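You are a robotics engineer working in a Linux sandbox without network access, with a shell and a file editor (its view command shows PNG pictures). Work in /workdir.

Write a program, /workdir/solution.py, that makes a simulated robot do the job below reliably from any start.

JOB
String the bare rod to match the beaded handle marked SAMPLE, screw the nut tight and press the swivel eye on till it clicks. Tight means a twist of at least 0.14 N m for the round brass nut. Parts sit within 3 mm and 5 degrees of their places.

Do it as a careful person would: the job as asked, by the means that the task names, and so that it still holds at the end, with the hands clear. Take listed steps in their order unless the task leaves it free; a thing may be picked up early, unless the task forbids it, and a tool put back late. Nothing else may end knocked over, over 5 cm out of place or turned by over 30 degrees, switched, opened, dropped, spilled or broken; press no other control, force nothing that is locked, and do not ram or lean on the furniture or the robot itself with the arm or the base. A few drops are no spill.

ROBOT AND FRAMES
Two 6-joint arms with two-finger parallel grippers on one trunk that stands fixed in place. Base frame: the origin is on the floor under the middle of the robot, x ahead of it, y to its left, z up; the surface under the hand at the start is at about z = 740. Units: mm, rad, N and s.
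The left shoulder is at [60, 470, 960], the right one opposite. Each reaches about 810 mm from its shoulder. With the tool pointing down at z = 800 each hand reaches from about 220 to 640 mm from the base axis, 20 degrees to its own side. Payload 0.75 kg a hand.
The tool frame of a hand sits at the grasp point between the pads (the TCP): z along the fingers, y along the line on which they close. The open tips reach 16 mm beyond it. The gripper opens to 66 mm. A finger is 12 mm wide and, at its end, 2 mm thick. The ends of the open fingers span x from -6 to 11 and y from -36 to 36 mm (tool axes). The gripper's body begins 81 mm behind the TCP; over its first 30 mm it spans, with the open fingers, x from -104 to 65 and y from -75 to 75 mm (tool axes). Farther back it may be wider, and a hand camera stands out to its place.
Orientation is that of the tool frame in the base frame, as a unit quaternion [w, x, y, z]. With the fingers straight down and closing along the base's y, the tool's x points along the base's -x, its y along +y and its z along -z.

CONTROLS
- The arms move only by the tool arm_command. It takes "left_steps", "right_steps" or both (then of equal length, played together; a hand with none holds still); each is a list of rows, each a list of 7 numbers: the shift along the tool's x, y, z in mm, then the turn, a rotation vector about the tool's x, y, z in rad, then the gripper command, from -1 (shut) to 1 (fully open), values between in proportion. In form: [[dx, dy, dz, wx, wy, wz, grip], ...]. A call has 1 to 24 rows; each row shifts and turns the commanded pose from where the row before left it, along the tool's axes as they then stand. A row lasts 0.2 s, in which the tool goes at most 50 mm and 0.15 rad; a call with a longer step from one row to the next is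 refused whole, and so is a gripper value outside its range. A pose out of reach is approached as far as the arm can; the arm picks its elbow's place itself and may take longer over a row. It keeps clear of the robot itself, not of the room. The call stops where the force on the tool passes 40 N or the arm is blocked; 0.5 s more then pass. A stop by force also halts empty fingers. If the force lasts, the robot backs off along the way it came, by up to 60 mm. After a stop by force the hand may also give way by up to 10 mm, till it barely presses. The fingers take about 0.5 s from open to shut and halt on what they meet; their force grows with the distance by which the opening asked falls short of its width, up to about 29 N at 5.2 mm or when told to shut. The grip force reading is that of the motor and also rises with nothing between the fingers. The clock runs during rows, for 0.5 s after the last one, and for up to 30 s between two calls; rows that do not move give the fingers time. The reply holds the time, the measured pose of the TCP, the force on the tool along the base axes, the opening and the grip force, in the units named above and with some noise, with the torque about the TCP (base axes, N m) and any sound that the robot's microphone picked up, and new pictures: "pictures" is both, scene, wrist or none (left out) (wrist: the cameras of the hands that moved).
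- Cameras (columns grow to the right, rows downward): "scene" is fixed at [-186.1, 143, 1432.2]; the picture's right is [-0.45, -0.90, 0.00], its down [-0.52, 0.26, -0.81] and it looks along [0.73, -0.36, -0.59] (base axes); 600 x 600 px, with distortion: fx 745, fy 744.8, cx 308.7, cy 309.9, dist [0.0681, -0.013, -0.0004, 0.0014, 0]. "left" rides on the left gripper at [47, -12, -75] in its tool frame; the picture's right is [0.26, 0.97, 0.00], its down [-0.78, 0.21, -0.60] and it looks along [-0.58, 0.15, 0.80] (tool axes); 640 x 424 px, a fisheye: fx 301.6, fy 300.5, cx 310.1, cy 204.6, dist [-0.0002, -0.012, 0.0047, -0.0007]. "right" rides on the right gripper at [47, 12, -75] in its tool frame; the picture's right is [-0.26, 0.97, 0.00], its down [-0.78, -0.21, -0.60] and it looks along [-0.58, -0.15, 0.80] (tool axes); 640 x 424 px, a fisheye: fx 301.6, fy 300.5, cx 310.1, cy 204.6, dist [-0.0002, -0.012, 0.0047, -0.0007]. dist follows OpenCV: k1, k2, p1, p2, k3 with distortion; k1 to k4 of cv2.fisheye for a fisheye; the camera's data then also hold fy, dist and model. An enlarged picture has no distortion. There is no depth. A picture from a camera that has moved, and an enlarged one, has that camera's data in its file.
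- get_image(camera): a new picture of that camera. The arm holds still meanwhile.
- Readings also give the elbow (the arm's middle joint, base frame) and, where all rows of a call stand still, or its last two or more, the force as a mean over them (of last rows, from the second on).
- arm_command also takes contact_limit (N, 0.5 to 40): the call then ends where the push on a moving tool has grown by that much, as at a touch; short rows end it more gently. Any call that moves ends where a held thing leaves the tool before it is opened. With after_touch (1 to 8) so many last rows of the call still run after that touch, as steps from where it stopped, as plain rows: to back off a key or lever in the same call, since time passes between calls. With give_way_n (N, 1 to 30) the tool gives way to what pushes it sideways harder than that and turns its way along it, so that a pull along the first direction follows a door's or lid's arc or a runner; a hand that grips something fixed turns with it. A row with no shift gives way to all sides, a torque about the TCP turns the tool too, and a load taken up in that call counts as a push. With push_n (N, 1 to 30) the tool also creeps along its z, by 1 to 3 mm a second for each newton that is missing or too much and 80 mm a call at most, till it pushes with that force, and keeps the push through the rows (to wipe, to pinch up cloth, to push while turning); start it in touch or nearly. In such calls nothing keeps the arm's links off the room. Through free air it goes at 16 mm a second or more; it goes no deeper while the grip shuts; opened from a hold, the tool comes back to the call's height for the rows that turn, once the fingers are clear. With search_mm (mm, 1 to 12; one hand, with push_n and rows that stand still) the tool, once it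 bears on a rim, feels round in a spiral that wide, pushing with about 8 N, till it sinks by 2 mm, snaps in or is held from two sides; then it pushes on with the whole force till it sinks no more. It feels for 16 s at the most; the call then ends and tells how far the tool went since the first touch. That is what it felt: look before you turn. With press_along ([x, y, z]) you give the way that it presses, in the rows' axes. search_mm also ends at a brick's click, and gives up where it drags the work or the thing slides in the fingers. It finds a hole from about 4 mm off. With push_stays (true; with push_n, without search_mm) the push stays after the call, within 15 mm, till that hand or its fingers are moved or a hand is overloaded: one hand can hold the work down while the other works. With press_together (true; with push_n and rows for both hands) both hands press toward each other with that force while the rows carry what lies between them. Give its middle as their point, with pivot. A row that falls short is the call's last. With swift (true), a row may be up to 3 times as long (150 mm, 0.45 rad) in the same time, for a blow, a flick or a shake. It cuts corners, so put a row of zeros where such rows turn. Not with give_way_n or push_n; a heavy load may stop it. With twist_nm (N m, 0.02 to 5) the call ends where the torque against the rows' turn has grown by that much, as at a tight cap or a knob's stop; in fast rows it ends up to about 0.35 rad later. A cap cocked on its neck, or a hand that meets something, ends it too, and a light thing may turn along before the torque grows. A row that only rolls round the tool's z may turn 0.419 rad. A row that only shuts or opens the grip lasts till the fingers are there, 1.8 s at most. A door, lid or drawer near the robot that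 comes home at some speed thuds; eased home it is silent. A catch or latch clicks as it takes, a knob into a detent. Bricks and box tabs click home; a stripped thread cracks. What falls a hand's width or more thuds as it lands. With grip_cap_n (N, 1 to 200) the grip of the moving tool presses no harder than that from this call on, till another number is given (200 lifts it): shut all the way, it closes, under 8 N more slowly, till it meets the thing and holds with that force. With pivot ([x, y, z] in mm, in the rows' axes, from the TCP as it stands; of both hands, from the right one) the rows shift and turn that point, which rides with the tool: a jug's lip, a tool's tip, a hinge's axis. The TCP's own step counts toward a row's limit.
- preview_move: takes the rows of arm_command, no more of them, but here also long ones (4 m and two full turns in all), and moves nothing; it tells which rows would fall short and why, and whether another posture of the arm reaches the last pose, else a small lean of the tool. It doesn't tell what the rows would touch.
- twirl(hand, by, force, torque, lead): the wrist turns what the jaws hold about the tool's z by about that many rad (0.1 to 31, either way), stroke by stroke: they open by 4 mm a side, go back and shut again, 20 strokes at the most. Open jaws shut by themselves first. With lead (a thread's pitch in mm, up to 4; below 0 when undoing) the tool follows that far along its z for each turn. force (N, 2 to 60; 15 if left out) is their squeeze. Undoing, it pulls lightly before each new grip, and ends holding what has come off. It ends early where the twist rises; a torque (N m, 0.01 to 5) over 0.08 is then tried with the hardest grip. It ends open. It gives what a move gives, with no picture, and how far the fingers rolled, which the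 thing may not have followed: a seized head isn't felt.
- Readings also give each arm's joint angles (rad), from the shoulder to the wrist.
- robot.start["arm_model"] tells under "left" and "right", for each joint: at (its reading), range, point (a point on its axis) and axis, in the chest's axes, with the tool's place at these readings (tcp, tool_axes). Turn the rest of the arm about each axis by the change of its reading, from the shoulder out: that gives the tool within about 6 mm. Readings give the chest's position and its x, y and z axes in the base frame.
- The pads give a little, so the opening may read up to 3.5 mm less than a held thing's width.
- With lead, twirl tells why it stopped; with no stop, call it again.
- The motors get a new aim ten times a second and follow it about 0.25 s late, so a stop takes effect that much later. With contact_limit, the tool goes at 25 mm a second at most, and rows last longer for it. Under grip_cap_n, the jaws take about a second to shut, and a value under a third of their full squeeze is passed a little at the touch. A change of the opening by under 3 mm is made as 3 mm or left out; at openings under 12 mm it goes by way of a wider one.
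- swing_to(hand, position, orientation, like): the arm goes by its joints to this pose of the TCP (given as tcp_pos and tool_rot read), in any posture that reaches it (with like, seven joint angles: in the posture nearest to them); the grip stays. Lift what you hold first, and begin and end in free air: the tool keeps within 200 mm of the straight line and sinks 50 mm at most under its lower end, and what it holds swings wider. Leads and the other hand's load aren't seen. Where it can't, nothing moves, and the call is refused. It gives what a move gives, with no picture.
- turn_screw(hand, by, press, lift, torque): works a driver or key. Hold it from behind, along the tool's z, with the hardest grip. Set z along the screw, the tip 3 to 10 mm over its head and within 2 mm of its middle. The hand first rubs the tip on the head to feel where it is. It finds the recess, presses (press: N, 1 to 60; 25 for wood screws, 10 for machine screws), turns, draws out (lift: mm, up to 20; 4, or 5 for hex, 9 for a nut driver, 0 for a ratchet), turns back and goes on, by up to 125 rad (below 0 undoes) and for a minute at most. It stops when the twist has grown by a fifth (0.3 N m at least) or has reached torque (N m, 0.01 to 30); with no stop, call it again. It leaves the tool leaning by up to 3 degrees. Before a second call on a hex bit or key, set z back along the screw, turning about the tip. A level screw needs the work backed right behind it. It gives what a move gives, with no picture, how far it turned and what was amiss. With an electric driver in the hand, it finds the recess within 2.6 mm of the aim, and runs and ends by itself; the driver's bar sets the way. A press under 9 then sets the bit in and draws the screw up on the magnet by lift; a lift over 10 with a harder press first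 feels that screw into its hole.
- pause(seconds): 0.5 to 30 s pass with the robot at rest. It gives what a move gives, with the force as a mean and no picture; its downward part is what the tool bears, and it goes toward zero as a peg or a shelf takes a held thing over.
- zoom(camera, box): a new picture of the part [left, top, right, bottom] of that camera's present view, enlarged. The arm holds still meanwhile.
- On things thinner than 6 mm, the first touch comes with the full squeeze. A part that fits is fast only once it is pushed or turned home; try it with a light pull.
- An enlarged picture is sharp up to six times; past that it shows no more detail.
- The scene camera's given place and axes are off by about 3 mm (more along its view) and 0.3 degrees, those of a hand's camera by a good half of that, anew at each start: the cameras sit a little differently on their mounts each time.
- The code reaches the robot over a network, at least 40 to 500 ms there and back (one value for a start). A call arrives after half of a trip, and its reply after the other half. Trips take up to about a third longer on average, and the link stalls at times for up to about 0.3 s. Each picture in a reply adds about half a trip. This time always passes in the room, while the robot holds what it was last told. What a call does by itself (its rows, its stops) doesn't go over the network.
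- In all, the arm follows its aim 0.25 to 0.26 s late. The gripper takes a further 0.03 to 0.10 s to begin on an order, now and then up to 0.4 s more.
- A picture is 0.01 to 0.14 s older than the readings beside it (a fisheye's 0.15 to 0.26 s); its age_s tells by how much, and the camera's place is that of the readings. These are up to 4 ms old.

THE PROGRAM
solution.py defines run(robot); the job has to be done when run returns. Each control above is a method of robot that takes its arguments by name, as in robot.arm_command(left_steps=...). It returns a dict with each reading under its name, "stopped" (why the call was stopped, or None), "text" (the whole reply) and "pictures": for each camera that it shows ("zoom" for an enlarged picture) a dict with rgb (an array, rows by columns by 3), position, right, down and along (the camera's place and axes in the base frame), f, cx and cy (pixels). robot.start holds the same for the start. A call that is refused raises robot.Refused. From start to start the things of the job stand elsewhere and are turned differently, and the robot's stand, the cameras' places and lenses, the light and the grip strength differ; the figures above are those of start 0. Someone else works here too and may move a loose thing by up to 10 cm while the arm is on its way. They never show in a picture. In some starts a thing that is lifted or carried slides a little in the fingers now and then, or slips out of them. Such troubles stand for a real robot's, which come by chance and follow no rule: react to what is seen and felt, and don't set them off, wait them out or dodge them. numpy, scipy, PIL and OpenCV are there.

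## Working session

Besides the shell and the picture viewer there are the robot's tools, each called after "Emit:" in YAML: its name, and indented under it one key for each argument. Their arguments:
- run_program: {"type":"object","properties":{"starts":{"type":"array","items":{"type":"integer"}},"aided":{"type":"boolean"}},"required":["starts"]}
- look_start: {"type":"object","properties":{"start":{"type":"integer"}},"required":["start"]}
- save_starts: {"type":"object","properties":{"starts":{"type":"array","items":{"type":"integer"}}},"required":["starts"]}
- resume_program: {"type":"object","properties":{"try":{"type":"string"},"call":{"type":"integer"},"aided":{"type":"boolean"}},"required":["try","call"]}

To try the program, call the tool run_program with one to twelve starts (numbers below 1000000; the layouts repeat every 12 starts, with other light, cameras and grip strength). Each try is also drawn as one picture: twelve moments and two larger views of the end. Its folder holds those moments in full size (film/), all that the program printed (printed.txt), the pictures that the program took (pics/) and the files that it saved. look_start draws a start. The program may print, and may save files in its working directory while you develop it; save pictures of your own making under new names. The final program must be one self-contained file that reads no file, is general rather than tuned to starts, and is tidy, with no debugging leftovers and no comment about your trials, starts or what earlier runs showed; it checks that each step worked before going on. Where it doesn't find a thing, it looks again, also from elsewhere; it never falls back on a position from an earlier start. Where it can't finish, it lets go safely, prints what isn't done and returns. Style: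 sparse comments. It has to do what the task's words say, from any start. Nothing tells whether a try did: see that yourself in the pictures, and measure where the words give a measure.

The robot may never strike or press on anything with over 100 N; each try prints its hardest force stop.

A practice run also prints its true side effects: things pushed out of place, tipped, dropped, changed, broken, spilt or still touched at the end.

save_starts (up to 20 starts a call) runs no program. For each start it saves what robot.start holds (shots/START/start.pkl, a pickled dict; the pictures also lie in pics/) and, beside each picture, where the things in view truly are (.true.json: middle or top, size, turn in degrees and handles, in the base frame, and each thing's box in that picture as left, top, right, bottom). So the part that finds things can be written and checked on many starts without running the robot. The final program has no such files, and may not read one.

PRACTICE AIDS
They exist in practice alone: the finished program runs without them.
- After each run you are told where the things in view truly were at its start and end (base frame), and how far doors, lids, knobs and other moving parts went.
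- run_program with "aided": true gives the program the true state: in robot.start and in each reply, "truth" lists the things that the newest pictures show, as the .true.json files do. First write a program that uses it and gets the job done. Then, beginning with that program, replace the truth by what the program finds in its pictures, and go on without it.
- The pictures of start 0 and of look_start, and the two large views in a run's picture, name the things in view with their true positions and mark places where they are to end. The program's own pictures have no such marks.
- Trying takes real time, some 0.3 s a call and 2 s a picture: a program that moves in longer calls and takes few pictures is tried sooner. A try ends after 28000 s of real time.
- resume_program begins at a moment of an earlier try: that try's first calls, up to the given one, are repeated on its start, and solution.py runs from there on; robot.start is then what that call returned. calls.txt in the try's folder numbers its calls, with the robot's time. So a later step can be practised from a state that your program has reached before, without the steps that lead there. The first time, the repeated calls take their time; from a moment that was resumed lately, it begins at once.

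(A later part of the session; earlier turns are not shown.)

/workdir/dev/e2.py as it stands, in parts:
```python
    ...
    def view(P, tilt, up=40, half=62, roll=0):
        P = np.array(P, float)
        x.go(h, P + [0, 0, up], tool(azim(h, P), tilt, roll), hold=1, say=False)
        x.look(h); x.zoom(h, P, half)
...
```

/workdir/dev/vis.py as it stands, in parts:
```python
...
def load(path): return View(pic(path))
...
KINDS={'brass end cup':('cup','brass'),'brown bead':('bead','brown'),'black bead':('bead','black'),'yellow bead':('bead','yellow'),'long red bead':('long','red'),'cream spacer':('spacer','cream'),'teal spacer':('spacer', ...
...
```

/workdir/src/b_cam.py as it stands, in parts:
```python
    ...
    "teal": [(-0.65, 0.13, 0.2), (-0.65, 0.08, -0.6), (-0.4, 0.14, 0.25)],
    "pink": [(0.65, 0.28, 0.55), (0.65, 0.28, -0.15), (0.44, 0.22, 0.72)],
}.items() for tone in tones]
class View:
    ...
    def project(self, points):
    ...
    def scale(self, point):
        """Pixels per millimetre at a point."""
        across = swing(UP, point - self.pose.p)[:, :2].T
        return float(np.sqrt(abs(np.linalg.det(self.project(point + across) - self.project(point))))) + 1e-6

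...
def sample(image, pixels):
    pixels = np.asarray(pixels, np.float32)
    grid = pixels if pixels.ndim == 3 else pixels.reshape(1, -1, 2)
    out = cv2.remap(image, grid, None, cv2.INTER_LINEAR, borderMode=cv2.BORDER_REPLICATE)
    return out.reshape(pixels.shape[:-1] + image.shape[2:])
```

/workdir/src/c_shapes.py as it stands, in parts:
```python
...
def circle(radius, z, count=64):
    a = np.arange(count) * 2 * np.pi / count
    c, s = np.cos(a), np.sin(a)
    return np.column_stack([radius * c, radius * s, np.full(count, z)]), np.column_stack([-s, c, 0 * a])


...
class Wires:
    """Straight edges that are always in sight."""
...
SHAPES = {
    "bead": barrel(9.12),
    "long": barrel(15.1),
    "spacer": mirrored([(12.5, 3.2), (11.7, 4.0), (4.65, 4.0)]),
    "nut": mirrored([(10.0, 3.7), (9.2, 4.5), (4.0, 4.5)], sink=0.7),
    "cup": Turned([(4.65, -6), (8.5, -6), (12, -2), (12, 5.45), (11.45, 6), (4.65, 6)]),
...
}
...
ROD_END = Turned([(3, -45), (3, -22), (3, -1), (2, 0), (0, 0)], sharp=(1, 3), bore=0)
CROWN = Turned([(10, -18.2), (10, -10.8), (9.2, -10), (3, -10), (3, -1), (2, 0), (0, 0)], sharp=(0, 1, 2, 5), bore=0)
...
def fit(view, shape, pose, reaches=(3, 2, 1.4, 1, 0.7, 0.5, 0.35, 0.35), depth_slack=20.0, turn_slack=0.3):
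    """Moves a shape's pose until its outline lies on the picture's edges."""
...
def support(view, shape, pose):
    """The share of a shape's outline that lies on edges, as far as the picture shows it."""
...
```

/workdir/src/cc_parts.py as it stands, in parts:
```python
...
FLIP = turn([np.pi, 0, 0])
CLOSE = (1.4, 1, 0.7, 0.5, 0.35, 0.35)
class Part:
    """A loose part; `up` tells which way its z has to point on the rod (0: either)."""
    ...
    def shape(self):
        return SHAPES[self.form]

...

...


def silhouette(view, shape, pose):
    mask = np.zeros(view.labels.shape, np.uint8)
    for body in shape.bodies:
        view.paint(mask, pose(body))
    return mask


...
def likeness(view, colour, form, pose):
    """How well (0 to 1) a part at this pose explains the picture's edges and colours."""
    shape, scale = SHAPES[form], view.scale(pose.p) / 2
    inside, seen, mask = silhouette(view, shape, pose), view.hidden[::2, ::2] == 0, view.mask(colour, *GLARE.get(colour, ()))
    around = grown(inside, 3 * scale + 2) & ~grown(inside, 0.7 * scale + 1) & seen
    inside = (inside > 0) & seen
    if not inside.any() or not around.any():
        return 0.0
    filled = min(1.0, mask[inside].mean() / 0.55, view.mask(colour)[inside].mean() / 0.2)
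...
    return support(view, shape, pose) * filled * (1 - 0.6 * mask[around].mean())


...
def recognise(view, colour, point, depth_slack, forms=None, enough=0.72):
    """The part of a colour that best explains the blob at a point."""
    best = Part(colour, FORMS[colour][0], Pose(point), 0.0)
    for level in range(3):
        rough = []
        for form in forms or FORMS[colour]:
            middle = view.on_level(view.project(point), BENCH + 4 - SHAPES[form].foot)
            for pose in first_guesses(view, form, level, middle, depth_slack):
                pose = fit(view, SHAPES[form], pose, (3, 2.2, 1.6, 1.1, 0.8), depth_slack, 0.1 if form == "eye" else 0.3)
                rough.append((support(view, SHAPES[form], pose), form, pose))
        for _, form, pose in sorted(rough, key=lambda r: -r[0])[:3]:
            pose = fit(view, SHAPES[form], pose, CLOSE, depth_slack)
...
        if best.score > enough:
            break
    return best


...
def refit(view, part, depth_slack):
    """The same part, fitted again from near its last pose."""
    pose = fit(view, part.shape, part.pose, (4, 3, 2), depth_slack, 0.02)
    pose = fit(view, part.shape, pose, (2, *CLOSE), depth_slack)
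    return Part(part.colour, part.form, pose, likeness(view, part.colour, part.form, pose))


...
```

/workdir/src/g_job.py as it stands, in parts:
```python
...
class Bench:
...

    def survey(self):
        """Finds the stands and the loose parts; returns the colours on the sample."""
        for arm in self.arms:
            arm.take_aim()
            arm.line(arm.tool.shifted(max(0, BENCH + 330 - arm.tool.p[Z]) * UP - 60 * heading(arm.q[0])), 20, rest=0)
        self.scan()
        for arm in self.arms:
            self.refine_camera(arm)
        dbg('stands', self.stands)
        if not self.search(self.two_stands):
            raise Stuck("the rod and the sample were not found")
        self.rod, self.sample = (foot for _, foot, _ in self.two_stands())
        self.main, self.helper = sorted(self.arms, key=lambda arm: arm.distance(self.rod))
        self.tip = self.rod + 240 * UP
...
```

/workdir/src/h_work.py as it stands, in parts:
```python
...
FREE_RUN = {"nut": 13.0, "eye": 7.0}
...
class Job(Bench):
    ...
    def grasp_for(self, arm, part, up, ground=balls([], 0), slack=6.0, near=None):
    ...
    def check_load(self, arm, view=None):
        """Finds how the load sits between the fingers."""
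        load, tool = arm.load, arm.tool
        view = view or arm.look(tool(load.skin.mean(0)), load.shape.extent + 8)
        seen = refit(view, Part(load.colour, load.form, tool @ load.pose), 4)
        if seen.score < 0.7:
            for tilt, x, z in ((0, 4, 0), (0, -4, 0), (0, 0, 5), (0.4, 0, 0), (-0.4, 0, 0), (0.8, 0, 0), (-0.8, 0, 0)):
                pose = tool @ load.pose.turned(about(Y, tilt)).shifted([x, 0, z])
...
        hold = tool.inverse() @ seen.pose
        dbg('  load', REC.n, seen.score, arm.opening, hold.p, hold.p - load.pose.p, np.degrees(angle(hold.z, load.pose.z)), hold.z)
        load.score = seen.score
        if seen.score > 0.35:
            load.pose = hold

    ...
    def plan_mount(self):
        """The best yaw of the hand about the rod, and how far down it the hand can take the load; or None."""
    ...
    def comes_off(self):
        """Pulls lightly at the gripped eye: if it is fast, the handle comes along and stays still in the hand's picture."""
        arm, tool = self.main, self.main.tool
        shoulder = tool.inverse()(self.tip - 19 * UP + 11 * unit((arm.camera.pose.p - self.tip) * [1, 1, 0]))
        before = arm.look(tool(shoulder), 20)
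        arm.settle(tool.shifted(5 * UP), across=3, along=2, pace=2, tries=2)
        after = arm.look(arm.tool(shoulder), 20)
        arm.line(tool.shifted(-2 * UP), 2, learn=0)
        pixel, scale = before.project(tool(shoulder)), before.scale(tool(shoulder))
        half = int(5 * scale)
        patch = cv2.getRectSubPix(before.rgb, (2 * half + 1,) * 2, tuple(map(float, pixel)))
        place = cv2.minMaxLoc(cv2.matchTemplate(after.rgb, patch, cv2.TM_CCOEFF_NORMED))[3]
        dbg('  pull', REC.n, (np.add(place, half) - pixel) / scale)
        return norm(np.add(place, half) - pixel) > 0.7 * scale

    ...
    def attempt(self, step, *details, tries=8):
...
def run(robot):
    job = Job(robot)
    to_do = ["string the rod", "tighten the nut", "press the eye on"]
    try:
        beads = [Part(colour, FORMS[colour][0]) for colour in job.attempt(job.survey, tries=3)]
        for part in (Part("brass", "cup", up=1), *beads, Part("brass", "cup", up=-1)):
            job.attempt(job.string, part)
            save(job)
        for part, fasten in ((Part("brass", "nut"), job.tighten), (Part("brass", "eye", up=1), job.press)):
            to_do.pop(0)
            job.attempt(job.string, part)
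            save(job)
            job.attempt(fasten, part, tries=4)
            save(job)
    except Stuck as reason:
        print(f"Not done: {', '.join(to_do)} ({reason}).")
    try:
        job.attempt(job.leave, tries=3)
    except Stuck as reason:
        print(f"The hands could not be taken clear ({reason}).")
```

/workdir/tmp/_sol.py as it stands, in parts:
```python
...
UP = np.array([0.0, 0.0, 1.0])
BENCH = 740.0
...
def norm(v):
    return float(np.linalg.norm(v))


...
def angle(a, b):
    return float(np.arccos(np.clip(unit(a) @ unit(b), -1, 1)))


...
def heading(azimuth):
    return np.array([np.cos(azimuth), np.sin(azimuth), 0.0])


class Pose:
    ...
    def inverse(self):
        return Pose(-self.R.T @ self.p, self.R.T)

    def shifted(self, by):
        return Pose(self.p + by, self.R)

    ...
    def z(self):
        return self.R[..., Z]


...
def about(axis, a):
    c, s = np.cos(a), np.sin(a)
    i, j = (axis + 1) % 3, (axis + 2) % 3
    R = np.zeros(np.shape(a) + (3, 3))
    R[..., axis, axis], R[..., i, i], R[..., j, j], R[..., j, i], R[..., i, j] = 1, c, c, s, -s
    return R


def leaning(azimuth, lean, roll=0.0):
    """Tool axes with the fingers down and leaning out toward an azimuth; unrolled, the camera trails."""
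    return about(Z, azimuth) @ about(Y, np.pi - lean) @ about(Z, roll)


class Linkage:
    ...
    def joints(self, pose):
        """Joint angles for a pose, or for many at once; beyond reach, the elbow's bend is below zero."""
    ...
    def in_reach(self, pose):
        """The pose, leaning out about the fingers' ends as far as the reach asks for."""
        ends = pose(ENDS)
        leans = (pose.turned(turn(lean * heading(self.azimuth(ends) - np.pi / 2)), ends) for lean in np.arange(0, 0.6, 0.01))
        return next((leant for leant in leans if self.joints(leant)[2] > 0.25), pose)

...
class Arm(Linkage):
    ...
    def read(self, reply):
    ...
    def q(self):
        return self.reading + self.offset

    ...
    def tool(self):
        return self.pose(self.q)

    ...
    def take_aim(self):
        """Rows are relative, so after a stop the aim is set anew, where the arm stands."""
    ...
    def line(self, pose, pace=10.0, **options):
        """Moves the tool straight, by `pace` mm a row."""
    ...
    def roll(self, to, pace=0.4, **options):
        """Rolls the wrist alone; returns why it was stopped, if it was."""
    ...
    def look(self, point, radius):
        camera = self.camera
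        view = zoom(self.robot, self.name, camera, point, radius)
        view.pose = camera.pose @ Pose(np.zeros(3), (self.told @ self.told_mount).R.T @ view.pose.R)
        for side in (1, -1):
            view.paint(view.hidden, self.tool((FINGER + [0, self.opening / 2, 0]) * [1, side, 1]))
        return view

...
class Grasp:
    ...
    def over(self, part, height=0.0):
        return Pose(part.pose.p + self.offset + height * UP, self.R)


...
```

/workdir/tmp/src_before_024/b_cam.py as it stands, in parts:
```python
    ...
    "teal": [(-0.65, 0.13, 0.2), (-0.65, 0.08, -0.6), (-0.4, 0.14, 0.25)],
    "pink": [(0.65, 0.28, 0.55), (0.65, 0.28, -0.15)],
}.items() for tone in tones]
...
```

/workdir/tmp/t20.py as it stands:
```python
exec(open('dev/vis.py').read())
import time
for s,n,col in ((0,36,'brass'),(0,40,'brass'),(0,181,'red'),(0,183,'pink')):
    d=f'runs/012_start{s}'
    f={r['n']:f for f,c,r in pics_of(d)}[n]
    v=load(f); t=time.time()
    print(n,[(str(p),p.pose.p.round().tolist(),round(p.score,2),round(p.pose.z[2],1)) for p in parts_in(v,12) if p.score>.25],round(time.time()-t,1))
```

View /workdir/tmp/a.png

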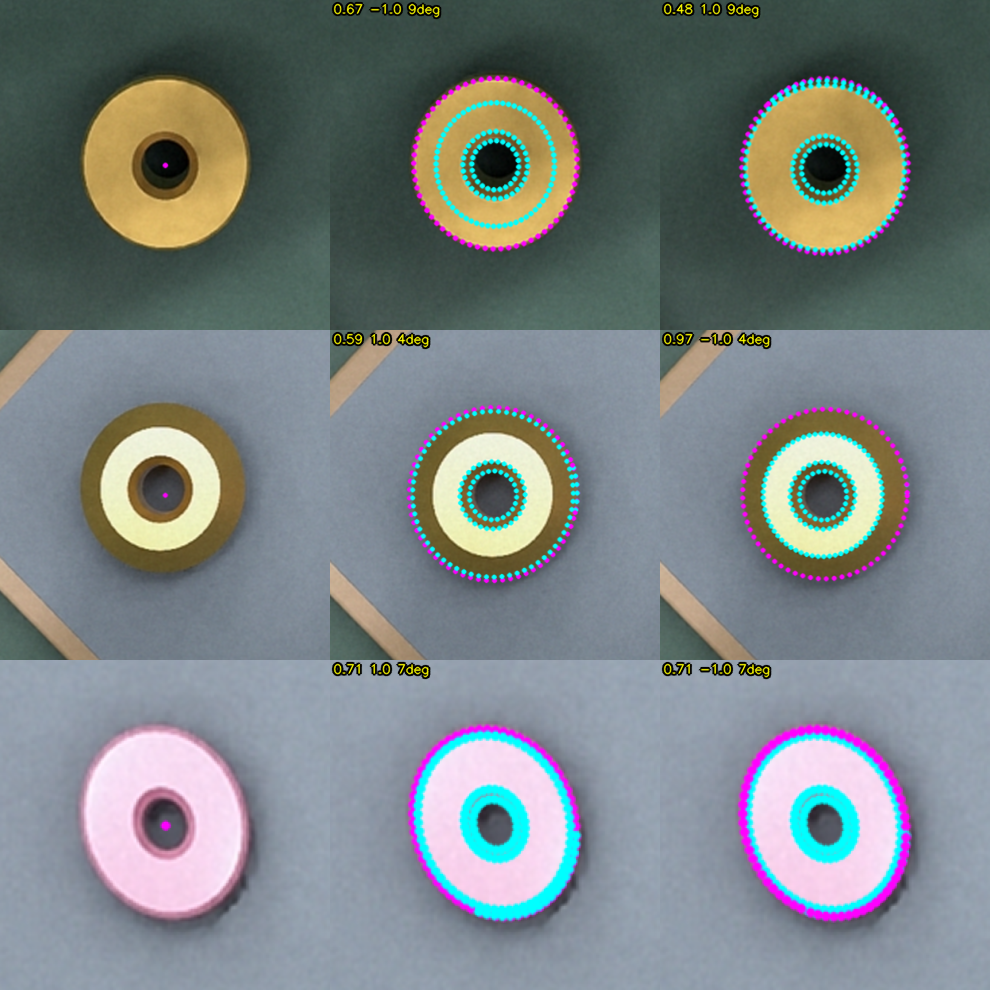

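```bash
cd /workdir && python3 - <<'EOF'
def sub(path, old, new):
    s = open(path).read(); assert s.count(old) == 1, (path, old, s.count(old)); open(path, 'w').write(s.replace(old, new))
P='src/cc_parts.py'
sub('src/b_cam.py', '"pink": [(0.65, 0.28, 0.55), (0.65, 0.28, -0.15)]', '"pink": [(0.65, 0.28, 0.55), (0.65, 0.28, -0.15), (0.44, 0.22, 0.72)]')
sub('src/c_shapes.py', 'ROD_END =', 'CUP_BASE = Wires(list(zip(circle(8.5, -6, 32)[0], np.roll(circle(8.5, -6, 32)[0], 1, 0))))\nROD_END =')
sub(P, '''    return support(view, shape, pose) * filled''', '''    if form == "cup" and angle(pose.p - view.pose.p, pose.z) < 0.5:
        filled *= min(1.0, 0.4 + 2 * support(view, CUP_BASE, pose))
    return support(view, shape, pose) * filled''')
sub(P, '''        rough = [(form, pose) for _, form, pose in sorted(rough, key=lambda r: -r[0])[:3]]
        for form, pose in rough + [(form, pose @ Pose(2 * UP, FLIP)) for form, pose in rough[:1] if form == "cup"]:
            pose = fit(view, SHAPES[form], pose, CLOSE, depth_slack)
            score = likeness(view, colour, form, pose) - 0.02 * level
            if score > best.score:
                best = Part(colour, form, pose, score)
''', '''        for _, form, pose in sorted(rough, key=lambda r: -r[0])[:3]:
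            pose = fit(view, SHAPES[form], pose, CLOSE, depth_slack)
            best = surest(best, Part(colour, form, pose, likeness(view, colour, form, pose) - 0.02 * level))
        if best.form == "cup":
            best = surest(best, refit(view, Part(colour, "cup", best.pose @ Pose(2 * UP, FLIP)), depth_slack))
''')
sub(P, '''def silhouette(view, shape, pose):''', '''def surest(*parts):
    return max(parts, key=lambda part: part.score)


def silhouette(view, shape, pose):''')
sub('src/h_work.py', 'seen = max(seen, refit(view, Part(load.colour, load.form, pose), 4), key=lambda part: part.score)', 'seen = surest(seen, refit(view, Part(load.colour, load.form, pose), 4))')
EOF
python3 tmp/t20.py
cat > tmp/t22.py <<'EOF'
exec(open('dev/vis.py').read())
import time
class R: pass
rods={0:-270,1:-70,2:-170,3:-170,4:-70,5:-270,6:-70,7:-270,8:-170,9:-220,10:-170,11:-220}
def make(s):
    r=R(); r.start=pickle.load(open(f'shots/{s}/start.pkl','rb')); J=Job(r)
    T={}
    for c in ('scene','left','right'):
        for t in json.load(open(f'shots/{s}/pics/000_{c}.true.json'))['things']: T[(t['name'],tuple(t['centre']))]=t
    for t in T.values():
        if 'rod' in t['name']: rods[s]=t['centre'][1]
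    J.rod=np.array([465.,rods[s],740]); J.sample=J.rod+[185,-85,0]; J.tip=J.rod+232*UP
    for t in T.values():
        if t['name'] in KINDS and norm((t['centre']-J.sample)[:2])>20:
            f,c=KINDS[t['name']]
            Rm=about(Z,np.radians(t['yaw']))@about(X,np.radians(t['tilt']))
            J.parts.append(Part(c,f,Pose(t['centre']-(12*Rm[:,2] if f=='eye' else 0*UP),Rm),.9))
    for a in J.arms:
        az=np.copysign(0.45,a.shoulder[1]); a.reading=a.joints(Pose(a.shoulder+265*heading(az)+125*UP,leaning(az,0)))
    return J
if __name__=='__main__':
  for s in range(12):
    J=make(s); J.stack=950; out=[]
    for p in J.parts:
        if p.colour in('yellow','pink'): continue
        t=time.time(); up={'cup':np.sign(p.pose.z[2]),'eye':1}.get(p.form,0)
        g=J.grasp_for(J.main,p,up,slack=1.0); h=J.grasp_for(J.helper,p,up,slack=1.0) if not g or g.cost>3 else None; t=time.time()-t
        m=None
        if g:
            a=J.main; a.load=Part(p.colour,p.form,g.over(p).inverse()@p.pose,1,up or np.sign(p.pose.z[2])); a.opening=2*p.shape.radius-1.5
            J.stack=800 if p.form not in FREE_RUN else 953; m=J.plan_mount(); J.stack=950; a.load=None
        if not g or g.cost>2.5 or not m or t>2: out.append(f"{p} {p.pose.p[:2].round()} R {g and round(g.cost,1)} L {h and round(h.cost,1)} m {m and round(m[1])} {t:.1f}s")
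    print(s,'; '.join(out),flush=True)
EOF
python3 tmp/t22.py
```

```text
36 [('brass nut', [573.0, -262.0, 743.0], np.float64(0.8), np.float64(1.0)), ('brass nut', [645.0, -269.0, 769.0], np.float64(0.6), np.float64(1.0))] 2.4
40 [('brass cup', [455.0, -528.0, 751.0], np.float64(0.97), np.float64(-1.0))] 2.9
181 [('red bead', [593.0, -468.0, 761.0], np.float64(0.7), np.float64(1.0))] 1.0
183 [('red bead', [591.0, -469.0, 758.0], np.float64(0.95), np.float64(1.0)), ('pink spacer', [513.0, -474.0, 737.0], np.float64(0.69), np.float64(1.0)), ('brass eye', [614.0, -390.0, 768.0], np.float64(0.27), np.float64(-0.2)), ('brass cup', [614.0, -366.0, 762.0], np.float64(0.26), np.float64(-0.7))] 6.3
0 brass cup [ 644. -267.] R 3.7 L None m 70 0.6s; brass eye [565.  70.] R None L 1.6 m None 0.1s
1 black bead [559. -70.] R 3.6 L None m 70 0.5s; red bead [584.  72.] R None L 1.2 m None 0.1s; teal spacer [517. 134.] R None L 0.2 m None 0.1s
2 cream spacer [599. -13.] R 4.0 L 3.3 m 70 0.2s; teal spacer [553. -36.] R 3.2 L 3.8 m 70 0.2s; teal spacer [ 649. -118.] R 3.4 L None m 70 0.2s; black bead [ 730. -302.] R 5.5 L None m 70 0.3s; brown bead [402. 155.] R 3.2 L 0.0 m 70 0.1s; brass nut [ 600. -165.] R 2.6 L None m 13 0.5s
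3 black bead [592. -85.] R 2.7 L None m 70 0.3s; brown bead [ 675. -150.] R 5.9 L None m 70 0.2s; brass eye [348. 174.] R 3.1 L 0.7 m 7 0.2s
4 brass cup [572.  72.] R None L 1.1 m None 0.1s; cream spacer [561. 233.] R None L 0.3 m None 0.1s; teal spacer [597. -57.] R 2.7 L None m 70 0.1s; teal spacer [420. 270.] R None L 0.0 m None 0.1s; cream spacer [498.   9.] R 6.6 L 1.4 m 70 0.5s; brown bead [636. 131.] R None L 1.5 m None 0.1s
5 black bead [ 682. -195.] R 2.7 L None m 70 0.1s
6 brass cup [578. 161.] R None L 0.5 m None 0.1s; teal spacer [499. 233.] R None L 0.3 m None 0.0s; cream spacer [589. -61.] R 2.9 L None m 70 0.2s
7 brass eye [544.  65.] R 3.6 L 1.4 m None 0.1s
8 brass cup [554. 157.] R None L 0.3 m None 0.1s; black bead [ 635. -200.] R None L None m None 0.4s; teal spacer [609. -56.] R 3.7 L None m 70 0.2s; cream spacer [ 720. -323.] R 3.1 L None m 70 0.3s; brass eye [ 480. -211.] R 2.7 L None m 7 0.8s
9 brass cup [596. 126.] R None L 1.0 m None 0.1s; cream spacer [ 510. -231.] R 6.8 L None m 70 1.2s; brown bead [ 691. -173.] R 3.2 L None m 70 0.1s
10 black bead [420. 173.] R None L 0.0 m None 0.1s; red bead [ 547. -133.] R 3.3 L None m 70 0.9s; brass eye [ 649. -103.] R 3.7 L None m None 0.1s
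11 teal spacer [ 598. -266.] R 3.9 L None m 70 1.3s; brown bead [ 657. -172.] R 2.7 L None m 70 0.2s; brass nut [ 534. -217.] R 2.6 L None m 13 1.5s; brass eye [ 641. -231.] R 5.4 L None m None 0.3s
```

```bash
cd /workdir && python3 - <<'EOF'
def sub(path, old, new):
    s = open(path).read(); assert s.count(old) == 1, (path, old, s.count(old)); open(path, 'w').write(s.replace(old, new))
P='src/cc_parts.py'
sub(P, '''            best = surest(best, Part(colour, form, pose, likeness(view, colour, form, pose) - 0.02 * level))
''', '''            afloat = max(0, abs(pose(SHAPES[form].skin)[:, Z].min() - BENCH - 4) - 12)
            best = surest(best, Part(colour, form, pose, likeness(view, colour, form, pose) - 0.02 * level - 0.03 * afloat))
''')
H='src/h_work.py'
sub(H, '''        pixel, scale = before.project(tool(shoulder)), before.scale(tool(shoulder))
        half = int(5 * scale)
        patch = cv2.getRectSubPix(before.rgb, (2 * half + 1,) * 2, tuple(map(float, pixel)))
''', '''        scale = before.scale(tool(shoulder))
        half = int(5 * scale)
        patch = cv2.getRectSubPix(before.rgb, (2 * half + 1,) * 2, before.project(tool(shoulder)).tolist())
''')
sub(H, '''        after = arm.look(arm.tool(shoulder), 20)
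''', '''        after = arm.look(arm.tool(shoulder), 20)
        pixel = after.project(arm.tool(shoulder))
''')
G='src/g_job.py'
sub(G, '''    def survey(self):
        """Finds the stands and the loose parts; returns the colours on the sample."""
        for arm in self.arms:
            arm.take_aim()
            arm.line(arm.tool.shifted(max(0, BENCH + 330 - arm.tool.p[Z]) * UP - 60 * heading(arm.q[0])), 20, rest=0)
''', '''    def raise_hands(self):
        for arm in self.arms:
            arm.take_aim()
            arm.line(arm.in_reach(arm.tool.shifted(max(0, BENCH + 330 - arm.tool.p[Z]) * UP - 60 * heading(arm.q[0]))), 20, rest=0)

    def survey(self):
        """Finds the stands and the loose parts; returns the colours on the sample."""
''')
sub(H, '''        beads = [''', '''        job.attempt(job.raise_hands, tries=2)
        beads = [''')
EOF
python3 tmp/t20.py | head -2; ./mk.sh
```

```text
36 [('brass nut', [573.0, -262.0, 743.0], np.float64(0.8), np.float64(1.0)), ('brass cup', [643.0, -267.0, 745.0], np.float64(0.49), np.float64(1.0))] 2.9
40 [('brass cup', [455.0, -528.0, 751.0], np.float64(0.97), np.float64(-1.0))] 2.4
```

Emit:
run_program:
  starts: [0,1,3,4,8,11]
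  aided: true

```text
start 0: the program ran to its end; ended at 1046 s after 637 calls; force stops 0; side effects: none; picture: runs/024_start0/film.png
truly, at the start (base frame, mm): brass end cup middle [644.0, -267.0, 746.0], turned -97.0 degrees; brown bead middle [392.0, -328.0, 749.0], turned 155.0 degrees; cream spacer middle [551.0, -338.0, 744.0], turned 40.0 degrees; black bead middle [630.0, -212.0, 749.0], turned 133.0 degrees; teal spacer middle [294.0, -385.0, 744.0], turned -106.0 degrees; long red bead middle [591.0, -464.0, 763.0], turned -78.0 degrees; teal spacer middle [259.0, -187.0, 744.0], turned -104.0 degrees; black bead middle [536.0, -635.0, 749.0], turned -150.0 degrees; cream spacer middle [516.0, -129.0, 752.0], turned -31.0 degrees; brown bead middle [444.0, -400.0, 757.0], turned -37.0 degrees; brass end cup middle [455.0, -525.0, 754.0], turned 90.0 degrees; round brass nut middle [574.0, -259.0, 744.0], turned -22.0 degrees; swivel eye middle [573.0, 78.0, 746.0], turned 134.0 degrees; bare handle rod middle [465.0, -270.0, 860.0], turned -90.0 degrees; letter e type block middle [445.0, 143.0, 764.0], turned -90.0 degrees; letter m type block middle [445.0, 195.0, 764.0], turned -90.0 degrees
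truly, at the end (base frame, mm): brass end cup middle [465.0, -270.0, 801.0], turned -53.0 degrees; brown bead middle [465.0, -270.0, 816.0], turned 170.0 degrees; cream spacer middle [464.0, -270.0, 919.0], turned 126.0 degrees; black bead middle [465.0, -270.0, 906.0], turned 114.0 degrees; teal spacer middle [465.0, -270.0, 855.0], turned -26.0 degrees; long red bead middle [465.0, -270.0, 874.0], turned -52.0 degrees; teal spacer middle [465.0, -270.0, 893.0], turned -42.0 degrees; black bead middle [464.0, -270.0, 842.0], turned -108.0 degrees; cream spacer middle [464.0, -269.0, 829.0], turned -23.0 degrees; brown bead middle [465.0, -270.0, 932.0], turned -33.0 degrees; brass end cup middle [465.0, -270.0, 947.0], turned 116.0 degrees; round brass nut middle [465.0, -270.0, 957.0], turned -151.0 degrees; swivel eye middle [465.0, -270.0, 983.0], turned 58.0 degrees; blue clamp frame middle [415.0, 450.0, 756.0], turned -90.0 degrees; frame rest middle [415.0, 450.0, 747.0], turned -90.0 degrees; pink spacer middle [515.0, -465.0, 752.0], turned 90.0 degrees

start 1: the program ran to its end; ended at 1207 s after 697 calls; force stops 0; side effects: none; picture: runs/024_start1/film.png
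truly, at the start (base frame, mm): brass end cup middle [283.0, 138.0, 746.0], turned 96.0 degrees; brown bead middle [533.0, -165.0, 749.0], turned 23.0 degrees; cream spacer middle [303.0, 81.0, 744.0], turned -96.0 degrees; black bead middle [559.0, -70.0, 749.0], turned -55.0 degrees; teal spacer middle [439.0, -155.0, 744.0], turned -41.0 degrees; long red bead middle [584.0, 72.0, 763.0], turned 175.0 degrees; teal spacer middle [517.0, 134.0, 752.0], turned 145.0 degrees; black bead middle [370.0, -233.0, 757.0], turned 0.0 degrees; cream spacer middle [357.0, 82.0, 744.0], turned -58.0 degrees; brown bead middle [365.0, -100.0, 749.0], turned -101.0 degrees; brass end cup middle [395.0, -352.0, 754.0], turned 91.0 degrees; round brass nut middle [498.0, -417.0, 744.0], turned -89.0 degrees; swivel eye middle [408.0, -11.0, 746.0], turned 95.0 degrees; letter e type block middle [445.0, 343.0, 764.0], turned -90.0 degrees; yellow bead middle [483.0, 91.0, 757.0], turned 71.0 degrees; bare handle rod middle [465.0, -70.0, 860.0], turned -90.0 degrees
truly, at the end (base frame, mm): brass end cup middle [465.0, -69.0, 801.0], turned 37.0 degrees; brown bead middle [465.0, -69.0, 932.0], turned 2.0 degrees; cream spacer middle [465.0, -70.0, 829.0], turned -100.0 degrees; black bead middle [465.0, -69.0, 906.0], turned -44.0 degrees; teal spacer middle [465.0, -69.0, 855.0], turned -73.0 degrees; long red bead middle [465.0, -70.0, 874.0], turned 138.0 degrees; teal spacer middle [465.0, -69.0, 893.0], turned -124.0 degrees; black bead middle [465.0, -70.0, 842.0], turned -127.0 degrees; cream spacer middle [465.0, -69.0, 919.0], turned -82.0 degrees; brown bead middle [465.0, -70.0, 816.0], turned 31.0 degrees; brass end cup middle [465.0, -69.0, 947.0], turned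 -140.0 degrees; round brass nut middle [465.0, -70.0, 957.0], turned -18.0 degrees; swivel eye middle [508.0, -502.0, 746.0], turned -30.0 degrees; blue clamp frame middle [415.0, 650.0, 756.0], turned -90.0 degrees; frame rest middle [415.0, 650.0, 747.0], turned -90.0 degrees; letter a type block middle [445.0, 447.0, 764.0], turned -90.0 degrees
Not done: press the eye on (the rod's tip is not seen).

start 3: the program ran to its end; ended at 167 s after 78 calls; force stops 0; side effects: none; picture: runs/024_start3/film.png
truly, at the start (base frame, mm): brass end cup middle [309.0, 0.0, 750.0], turned -15.0 degrees; brown bead middle [543.0, -201.0, 749.0], turned -6.0 degrees; cream spacer middle [451.0, -50.0, 752.0], turned 100.0 degrees; black bead middle [592.0, -85.0, 749.0], turned 4.0 degrees; teal spacer middle [354.0, -477.0, 744.0], turned -9.0 degrees; long red bead middle [530.0, -429.0, 763.0], turned 63.0 degrees; teal spacer middle [391.0, -202.0, 744.0], turned -71.0 degrees; black bead middle [344.0, -265.0, 749.0], turned -117.0 degrees; cream spacer middle [680.0, -408.0, 744.0], turned 48.0 degrees; brown bead middle [675.0, -150.0, 749.0], turned 76.0 degrees; brass end cup middle [455.0, -425.0, 754.0], turned 90.0 degrees; round brass nut middle [488.0, -506.0, 744.0], turned 12.0 degrees; swivel eye middle [345.0, 163.0, 746.0], turned -15.0 degrees; bare handle rod middle [465.0, -170.0, 860.0], turned -90.0 degrees; bead board middle [405.0, 8.0, 744.0], turned -80.0 degrees; letter e type block middle [445.0, 243.0, 764.0], turned -90.0 degrees
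truly, at the end (base frame, mm): brass end cup middle [320.0, -158.0, 746.0], turned -41.0 degrees; brown bead middle [543.0, -201.0, 749.0], turned -6.0 degrees; cream spacer middle [451.0, -50.0, 752.0], turned 100.0 degrees; black bead middle [592.0, -85.0, 749.0], turned 4.0 degrees; teal spacer middle [354.0, -477.0, 744.0], turned -9.0 degrees; long red bead middle [530.0, -429.0, 763.0], turned 63.0 degrees; teal spacer middle [391.0, -202.0, 744.0], turned -71.0 degrees; black bead middle [344.0, -265.0, 749.0], turned -117.0 degrees; cream spacer middle [680.0, -408.0, 744.0], turned 48.0 degrees; brown bead middle [675.0, -150.0, 749.0], turned 76.0 degrees; brass end cup middle [455.0, -425.0, 754.0], turned 90.0 degrees; round brass nut middle [488.0, -506.0, 744.0], turned 12.0 degrees; swivel eye middle [345.0, 163.0, 746.0], turned -15.0 degrees; blue clamp frame middle [415.0, 550.0, 756.0], turned -90.0 degrees; frame rest middle [415.0, 550.0, 747.0], turned -90.0 degrees; type holder middle [553.0, 550.0, 758.0], turned -90.0 degrees
Not done: string the rod, tighten the nut, press the eye on (the rod's tip is not seen).

start 4: the program ran to its end; ended at 1538 s after 712 calls; force stops 0; side effects: none; picture: runs/024_start4/film.png
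truly, at the start (base frame, mm): brass end cup middle [572.0, 72.0, 754.0], turned 160.0 degrees; brown bead middle [548.0, -139.0, 749.0], turned 154.0 degrees; cream spacer middle [561.0, 233.0, 750.0], turned -105.0 degrees; black bead middle [414.0, -41.0, 752.0], turned -86.0 degrees; teal spacer middle [597.0, -57.0, 744.0], turned 138.0 degrees; long red bead middle [681.0, -279.0, 755.0], turned -70.0 degrees; teal spacer middle [420.0, 270.0, 744.0], turned 158.0 degrees; black bead middle [557.0, -395.0, 749.0], turned -108.0 degrees; cream spacer middle [498.0, 9.0, 744.0], turned 87.0 degrees; brown bead middle [636.0, 131.0, 749.0], turned -96.0 degrees; brass end cup middle [455.0, -325.0, 754.0], turned 90.0 degrees; round brass nut middle [298.0, -131.0, 744.0], turned 38.0 degrees; swivel eye middle [252.0, 68.0, 746.0], turned 103.0 degrees; yellow bead middle [441.0, 77.0, 757.0], turned 91.0 degrees; letter e type block middle [445.0, 343.0, 764.0], turned -90.0 degrees; bead board middle [500.0, 139.0, 744.0], turned -89.0 degrees
truly, at the end (base frame, mm): brass end cup middle [465.0, -69.0, 801.0], turned 149.0 degrees; brown bead middle [465.0, -70.0, 816.0], turned 142.0 degrees; cream spacer middle [465.0, -70.0, 829.0], turned 169.0 degrees; black bead middle [465.0, -69.0, 906.0], turned 1.0 degrees; teal spacer middle [465.0, -70.0, 855.0], turned 171.0 degrees; long red bead middle [465.0, -70.0, 874.0], turned -60.0 degrees; teal spacer middle [465.0, -70.0, 893.0], turned -67.0 degrees; black bead middle [465.0, -69.0, 842.0], turned 12.0 degrees; cream spacer middle [465.0, -69.0, 919.0], turned 71.0 degrees; brown bead middle [465.0, -69.0, 932.0], turned 179.0 degrees; brass end cup middle [465.0, -70.0, 947.0], turned -13.0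 degrees; round brass nut middle [465.0, -70.0, 957.0], turned 54.0 degrees; swivel eye middle [252.0, 68.0, 746.0], turned 103.0 degrees; blue clamp frame middle [415.0, 650.0, 756.0], turned -90.0 degrees; frame rest middle [415.0, 650.0, 747.0], turned -90.0 degrees; letter a type block middle [445.0, 447.0, 764.0], turned -90.0 degrees
Not done: tighten the nut, press the eye on (the fingers missed the nut).

start 8: the program ran to its end; ended at 707 s after 314 calls; force stops 0; side effects: none; picture: runs/024_start8/film.png
truly, at the start (base frame, mm): brass end cup middle [554.0, 157.0, 746.0], turned -76.0 degrees; brown bead middle [588.0, -386.0, 757.0], turned -138.0 degrees; cream spacer middle [552.0, 20.0, 752.0], turned 73.0 degrees; black bead middle [635.0, -200.0, 752.0], turned 99.0 degrees; teal spacer middle [645.0, -428.0, 744.0], turned -48.0 degrees; long red bead middle [316.0, -427.0, 755.0], turned 9.0 degrees; teal spacer middle [609.0, -56.0, 744.0], turned -91.0 degrees; black bead middle [364.0, -327.0, 749.0], turned -90.0 degrees; cream spacer middle [720.0, -323.0, 744.0], turned 131.0 degrees; brown bead middle [483.0, -54.0, 757.0], turned 125.0 degrees; brass end cup middle [455.0, -425.0, 754.0], turned 90.0 degrees; round brass nut middle [601.0, -282.0, 752.0], turned 107.0 degrees; swivel eye middle [475.0, -220.0, 750.0], turned -29.0 degrees; bare handle rod middle [465.0, -170.0, 860.0], turned -90.0 degrees; yellow bead middle [410.0, -68.0, 757.0], turned 75.0 degrees; letter e type block middle [445.0, 243.0, 764.0], turned -90.0 degrees
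truly, at the end (base frame, mm): brass end cup middle [465.0, -170.0, 801.0], turned -149.0 degrees; brown bead middle [465.0, -170.0, 816.0], turned -109.0 degrees; cream spacer middle [552.0, 20.0, 752.0], turned 73.0 degrees; black bead middle [635.0, -200.0, 752.0], turned 99.0 degrees; teal spacer middle [465.0, -170.0, 855.0], turned -16.0 degrees; long red bead middle [465.0, -170.0, 874.0], turned 132.0 degrees; teal spacer middle [465.0, -170.0, 893.0], turned -175.0 degrees; black bead middle [465.0, -170.0, 842.0], turned -170.0 degrees; cream spacer middle [465.0, -170.0, 829.0], turned -179.0 degrees; brown bead middle [483.0, -54.0, 757.0], turned 125.0 degrees; brass end cup middle [455.0, -425.0, 754.0], turned 90.0 degrees; round brass nut middle [601.0, -282.0, 752.0], turned 107.0 degrees; swivel eye middle [475.0, -220.0, 750.0], turned -29.0 degrees; blue clamp frame middle [415.0, 550.0, 756.0], turned -90.0 degrees; frame rest middle [415.0, 550.0, 747.0], turned -90.0 degrees; type holder middle [553.0, 550.0, 758.0], turned -90.0 degrees
Not done: string the rod, tighten the nut, press the eye on (there is no room to take the black bead).

start 11: the program ran to its end; ended at 952 s after 529 calls; force stops 1, the hardest at 43 N; side effects: none; picture: runs/024_start11/film.png
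truly, at the start (base frame, mm): brass end cup middle [357.0, 85.0, 746.0], turned -94.0 degrees; brown bead middle [278.0, -401.0, 749.0], turned -117.0 degrees; cream spacer middle [541.0, -269.0, 744.0], turned -62.0 degrees; black bead middle [482.0, -322.0, 753.0], turned -70.0 degrees; teal spacer middle [598.0, -266.0, 744.0], turned 35.0 degrees; long red bead middle [502.0, -130.0, 763.0], turned 69.0 degrees; teal spacer middle [364.0, 20.0, 752.0], turned -152.0 degrees; black bead middle [553.0, -345.0, 749.0], turned 144.0 degrees; cream spacer middle [555.0, -625.0, 744.0], turned 142.0 degrees; brown bead middle [657.0, -172.0, 749.0], turned -156.0 degrees; brass end cup middle [475.0, -546.0, 754.0], turned 87.0 degrees; round brass nut middle [534.0, -217.0, 744.0], turned -60.0 degrees; swivel eye middle [653.0, -229.0, 746.0], turned 98.0 degrees; letter e type block middle [445.0, 143.0, 764.0], turned -90.0 degrees; bead board middle [430.0, -62.0, 744.0], turned -91.0 degrees; yellow bead middle [369.0, -121.0, 757.0], turned 89.0 degrees
truly, at the end (base frame, mm): brass end cup middle [465.0, -270.0, 801.0], turned -142.0 degrees; brown bead middle [465.0, -270.0, 816.0], turned -52.0 degrees; cream spacer middle [465.0, -270.0, 919.0], turned 40.0 degrees; black bead middle [465.0, -270.0, 906.0], turned -15.0 degrees; teal spacer middle [465.0, -271.0, 855.0], turned -14.0 degrees; long red bead middle [465.0, -270.0, 874.0], turned 55.0 degrees; teal spacer middle [465.0, -270.0, 893.0], turned 167.0 degrees; black bead middle [465.0, -270.0, 842.0], turned 135.0 degrees; cream spacer middle [465.0, -270.0, 829.0], turned 180.0 degrees; brown bead middle [465.0, -270.0, 932.0], turned -84.0 degrees; brass end cup middle [465.0, -270.0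, 947.0], turned 120.0 degrees; round brass nut middle [465.0, -270.0, 957.0], turned 122.0 degrees; swivel eye middle [465.0, -270.0, 983.0], turned 49.0 degrees; blue clamp frame middle [415.0, 450.0, 756.0], turned -90.0 degrees; frame rest middle [415.0, 450.0, 747.0], turned -90.0 degrees; type board middle [505.0, 705.0, 744.0], turned -90.0 degrees
```

```bash
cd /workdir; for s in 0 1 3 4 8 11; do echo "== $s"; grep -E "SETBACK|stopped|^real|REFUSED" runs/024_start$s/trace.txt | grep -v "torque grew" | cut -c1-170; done
```

```text
== 0
SETBACK 121 the black bead is not where it was
  # 420 arm_command stopped in row 12 (right hand): the held thing left the tool; the commanded pose is now the measured one
  stroke 420 0.08 stopped in row 12 (right hand): the held thing left the tool; the commanded pose is now the measured one 4.53 0.0 [-4.47  8.32  0.61] [-0.04 -0.04  0.03
  # 426 arm_command stopped in row 10 (right hand): the held thing left the tool; the commanded pose is now the measured one
  stroke 426 0.08 stopped in row 10 (right hand): the held thing left the tool; the commanded pose is now the measured one 3.67 12.0 [-4.63  6.41 -1.7 ] [ 0.07 -0.26  0.0
  # 435 arm_command stopped in row 11 (right hand): the held thing left the tool; the commanded pose is now the measured one
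  stroke 435 0.08 stopped in row 11 (right hand): the held thing left the tool; the commanded pose is now the measured one 4.0 0.0 [-4.59  6.28  2.21] [-0.01 -0.07  0.01]
  # 445 arm_command stopped in row 11 (right hand): the held thing left the tool; the commanded pose is now the measured one
  stroke 445 0.08 stopped in row 11 (right hand): the held thing left the tool; the commanded pose is now the measured one 4.24 0.0 [-2.94  7.38  1.87] [-0.01 -0.08  0.04
  # 452 arm_command stopped in row 12 (right hand): the held thing left the tool; the commanded pose is now the measured one
  stroke 452 0.08 stopped in row 12 (right hand): the held thing left the tool; the commanded pose is now the measured one 4.42 0.0 [-5.63  8.24 -1.32] [-0.01 -0.1   0.01
  # 461 arm_command stopped in row 11 (right hand): the held thing left the tool; the commanded pose is now the measured one
  stroke 461 0.08 stopped in row 11 (right hand): the held thing left the tool; the commanded pose is now the measured one 3.99 0.5 [-3.96  7.23  1.42] [ 0.02 -0.16 -0.01
  # 470 arm_command stopped in row 6 (right hand): the held thing left the tool; the commanded pose is now the measured one
  stroke 470 0.08 stopped in row 6 (right hand): the held thing left the tool; the commanded pose is now the measured one 1.82 0.0 [ 3.89 -7.06 -0.35] [-0.05  0.25 -0.01]
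  # 480 arm_command stopped in row 11 (right hand): the held thing left the tool; the commanded pose is now the measured one
  stroke 480 0.08 stopped in row 11 (right hand): the held thing left the tool; the commanded pose is now the measured one 4.19 0.0 [-4.82  8.3  -1.61] [ 0.   -0.13  0.03
  # 486 arm_command stopped in row 5 (right hand): the held thing left the tool; the commanded pose is now the measured one
  stroke 486 0.08 stopped in row 5 (right hand): the held thing left the tool; the commanded pose is now the measured one 1.89 0.0 [ 2.73 -6.78  0.15] [ 0.02 -0.25  0.04]
SETBACK 487 the nut does not come tight
  # 504 arm_command stopped in row 11 (right hand): the held thing left the tool; the commanded pose is now the measured one
  stroke 504 0.08 stopped in row 11 (right hand): the held thing left the tool; the commanded pose is now the measured one 4.2 0.0 [-4.19  7.9   0.7 ] [-0.06 -0.05  0.04]
  # 510 arm_command stopped in row 11 (right hand): the held thing left the tool; the commanded pose is now the measured one
  stroke 510 0.08 stopped in row 11 (right hand): the held thing left the tool; the commanded pose is now the measured one 4.16 0.0 [-4.64  8.06 -0.99] [ 0.01 -0.1   0.  
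  # 520 arm_command stopped in row 10 (right hand): the held thing left the tool; the commanded pose is now the measured one
  stroke 520 0.08 stopped in row 10 (right hand): the held thing left the tool; the commanded pose is now the measured one 3.79 0.0 [-5.6   7.73  0.  ] [-0.01  0.07 -0.03
  # 527 arm_command stopped in row 10 (right hand): the held thing left the tool; the commanded pose is now the measured one
  stroke 527 0.08 stopped in row 10 (right hand): the held thing left the tool; the commanded pose is now the measured one 3.72 10.3 [-4.54  4.82 -0.72] [ 0.09 -0.2   0.0
SETBACK 557 there is no room to take the brass eye
real 1502.51 cpu 111.63
== 1
SETBACK 193 the red bead is not where it was
SETBACK 202 the red bead is not where it was
SETBACK 211 the red bead is not where it was
  # 491 arm_command stopped in row 14 (right hand): the held thing left the tool; the commanded pose is now the measured one
  stroke 491 0.08 stopped in row 14 (right hand): the held thing left the tool; the commanded pose is now the measured one 5.09 4.9 [-0.83  1.37 10.44] [ 0.12 -0.2  -0.02
  # 523 arm_command stopped in row 10 (right hand): the held thing left the tool; the commanded pose is now the measured one
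  stroke 523 0.08 stopped in row 10 (right hand): the held thing left the tool; the commanded pose is now the measured one 3.65 7.2 [ 0.61 -0.48  9.96] [-0.14  0.11 -0.05
  # 533 arm_command stopped in row 6 (right hand): the held thing left the tool; the commanded pose is now the measured one
  stroke 533 0.08 stopped in row 6 (right hand): the held thing left the tool; the commanded pose is now the measured one 2.16 4.6 [-1.28  0.42  8.17] [ 0.24 -0.13 -0.01]
SETBACK 539 the fingers missed the nut
  # 561 arm_command stopped in row 14 (right hand): the held thing left the tool; the commanded pose is now the measured one
  stroke 561 0.08 stopped in row 14 (right hand): the held thing left the tool; the commanded pose is now the measured one 5.15 0.0 [-4.27  7.82  2.27] [ 0.1  -0.17 -0.01
  # 570 arm_command stopped in row 6 (right hand): the held thing left the tool; the commanded pose is now the measured one
  stroke 570 0.08 stopped in row 6 (right hand): the held thing left the tool; the commanded pose is now the measured one 2.06 0.0 [ 2.12 -2.52 11.34] [ 0.1  -0.05 -0.01]
  # 580 arm_command stopped in row 14 (right hand): the held thing left the tool; the commanded pose is now the measured one
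  stroke 580 0.08 stopped in row 14 (right hand): the held thing left the tool; the commanded pose is now the measured one 5.24 8.1 [-0.85  6.48 -0.47] [-0.09  0.18  0.01
  # 590 arm_command stopped in row 6 (right hand): the held thing left the tool; the commanded pose is now the measured one
  stroke 590 0.08 stopped in row 6 (right hand): the held thing left the tool; the commanded pose is now the measured one 2.04 5.2 [-1.34  1.36  7.22] [0.22 0.01 0.  ]
  # 600 arm_command stopped in row 8 (right hand): the held thing left the tool; the commanded pose is now the measured one
  stroke 600 0.08 stopped in row 8 (right hand): the held thing left the tool; the commanded pose is now the measured one 2.99 0.0 [-7.24  1.04 -1.5 ] [-0.24  0.09  0.  ]
  # 610 arm_command stopped in row 6 (right hand): the held thing left the tool; the commanded pose is now the measured one
  stroke 610 0.08 stopped in row 6 (right hand): the held thing left the tool; the commanded pose is now the measured one 2.08 0.0 [ 2.59 -1.97  9.03] [ 0.16 -0.08  0.06]
  # 617 arm_command stopped in row 14 (right hand): the held thing left the tool; the commanded pose is now the measured one
  stroke 617 0.08 stopped in row 14 (right hand): the held thing left the tool; the commanded pose is now the measured one 4.59 0.0 [-6.76  9.18 -2.9 ] [-0.14  0.02 -0.01
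SETBACK 668 the rod's tip is not seen
SETBACK 671 the rod's tip is not seen
SETBACK 674 the rod's tip is not seen
SETBACK 677 the rod's tip is not seen
SETBACK 680 the rod's tip is not seen
SETBACK 683 the rod's tip is not seen
SETBACK 686 the rod's tip is not seen
SETBACK 689 the rod's tip is not seen
real 1621.41 cpu 169.33
== 3
SETBACK 50 the rod's tip is not seen
SETBACK 53 the rod's tip is not seen
SETBACK 56 the rod's tip is not seen
SETBACK 59 the rod's tip is not seen
SETBACK 62 the rod's tip is not seen
SETBACK 65 the rod's tip is not seen
SETBACK 68 the rod's tip is not seen
SETBACK 71 the rod's tip is not seen
real 304.36 cpu 83.39
== 4
SETBACK 236 the red bead is not where it was
SETBACK 479 the brown bead is not where it was
SETBACK 620 the fingers missed the nut
SETBACK 656 the fingers missed the nut
SETBACK 669 the fingers missed the nut
SETBACK 708 the fingers missed the nut
real 1839.81 cpu 207.92
== 8
SETBACK 272 the black bead can't be reached
SETBACK 276 the black bead can't be reached
SETBACK 280 the black bead can't be reached
SETBACK 287 there is no room to take the black bead
SETBACK 293 there is no room to take the black bead
SETBACK 299 there is no room to take the black bead
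SETBACK 305 there is no room to take the black bead
SETBACK 311 there is no room to take the black bead
real 775.37 cpu 160.26
== 11
  # 135 arm_command stopped in row 3 (right hand): the force on the tool passed its limit at 43 N (the readings are from after the stop); the commanded pose is now the me
SETBACK 135 the right arm was stopped: stopped in row 3 (right hand): the force on the tool passed its limit at 43 N (the readings are from after the stop); the commanded
SETBACK 281 the black bead did not go onto the rod
real 1314.21 cpu 127.26
```

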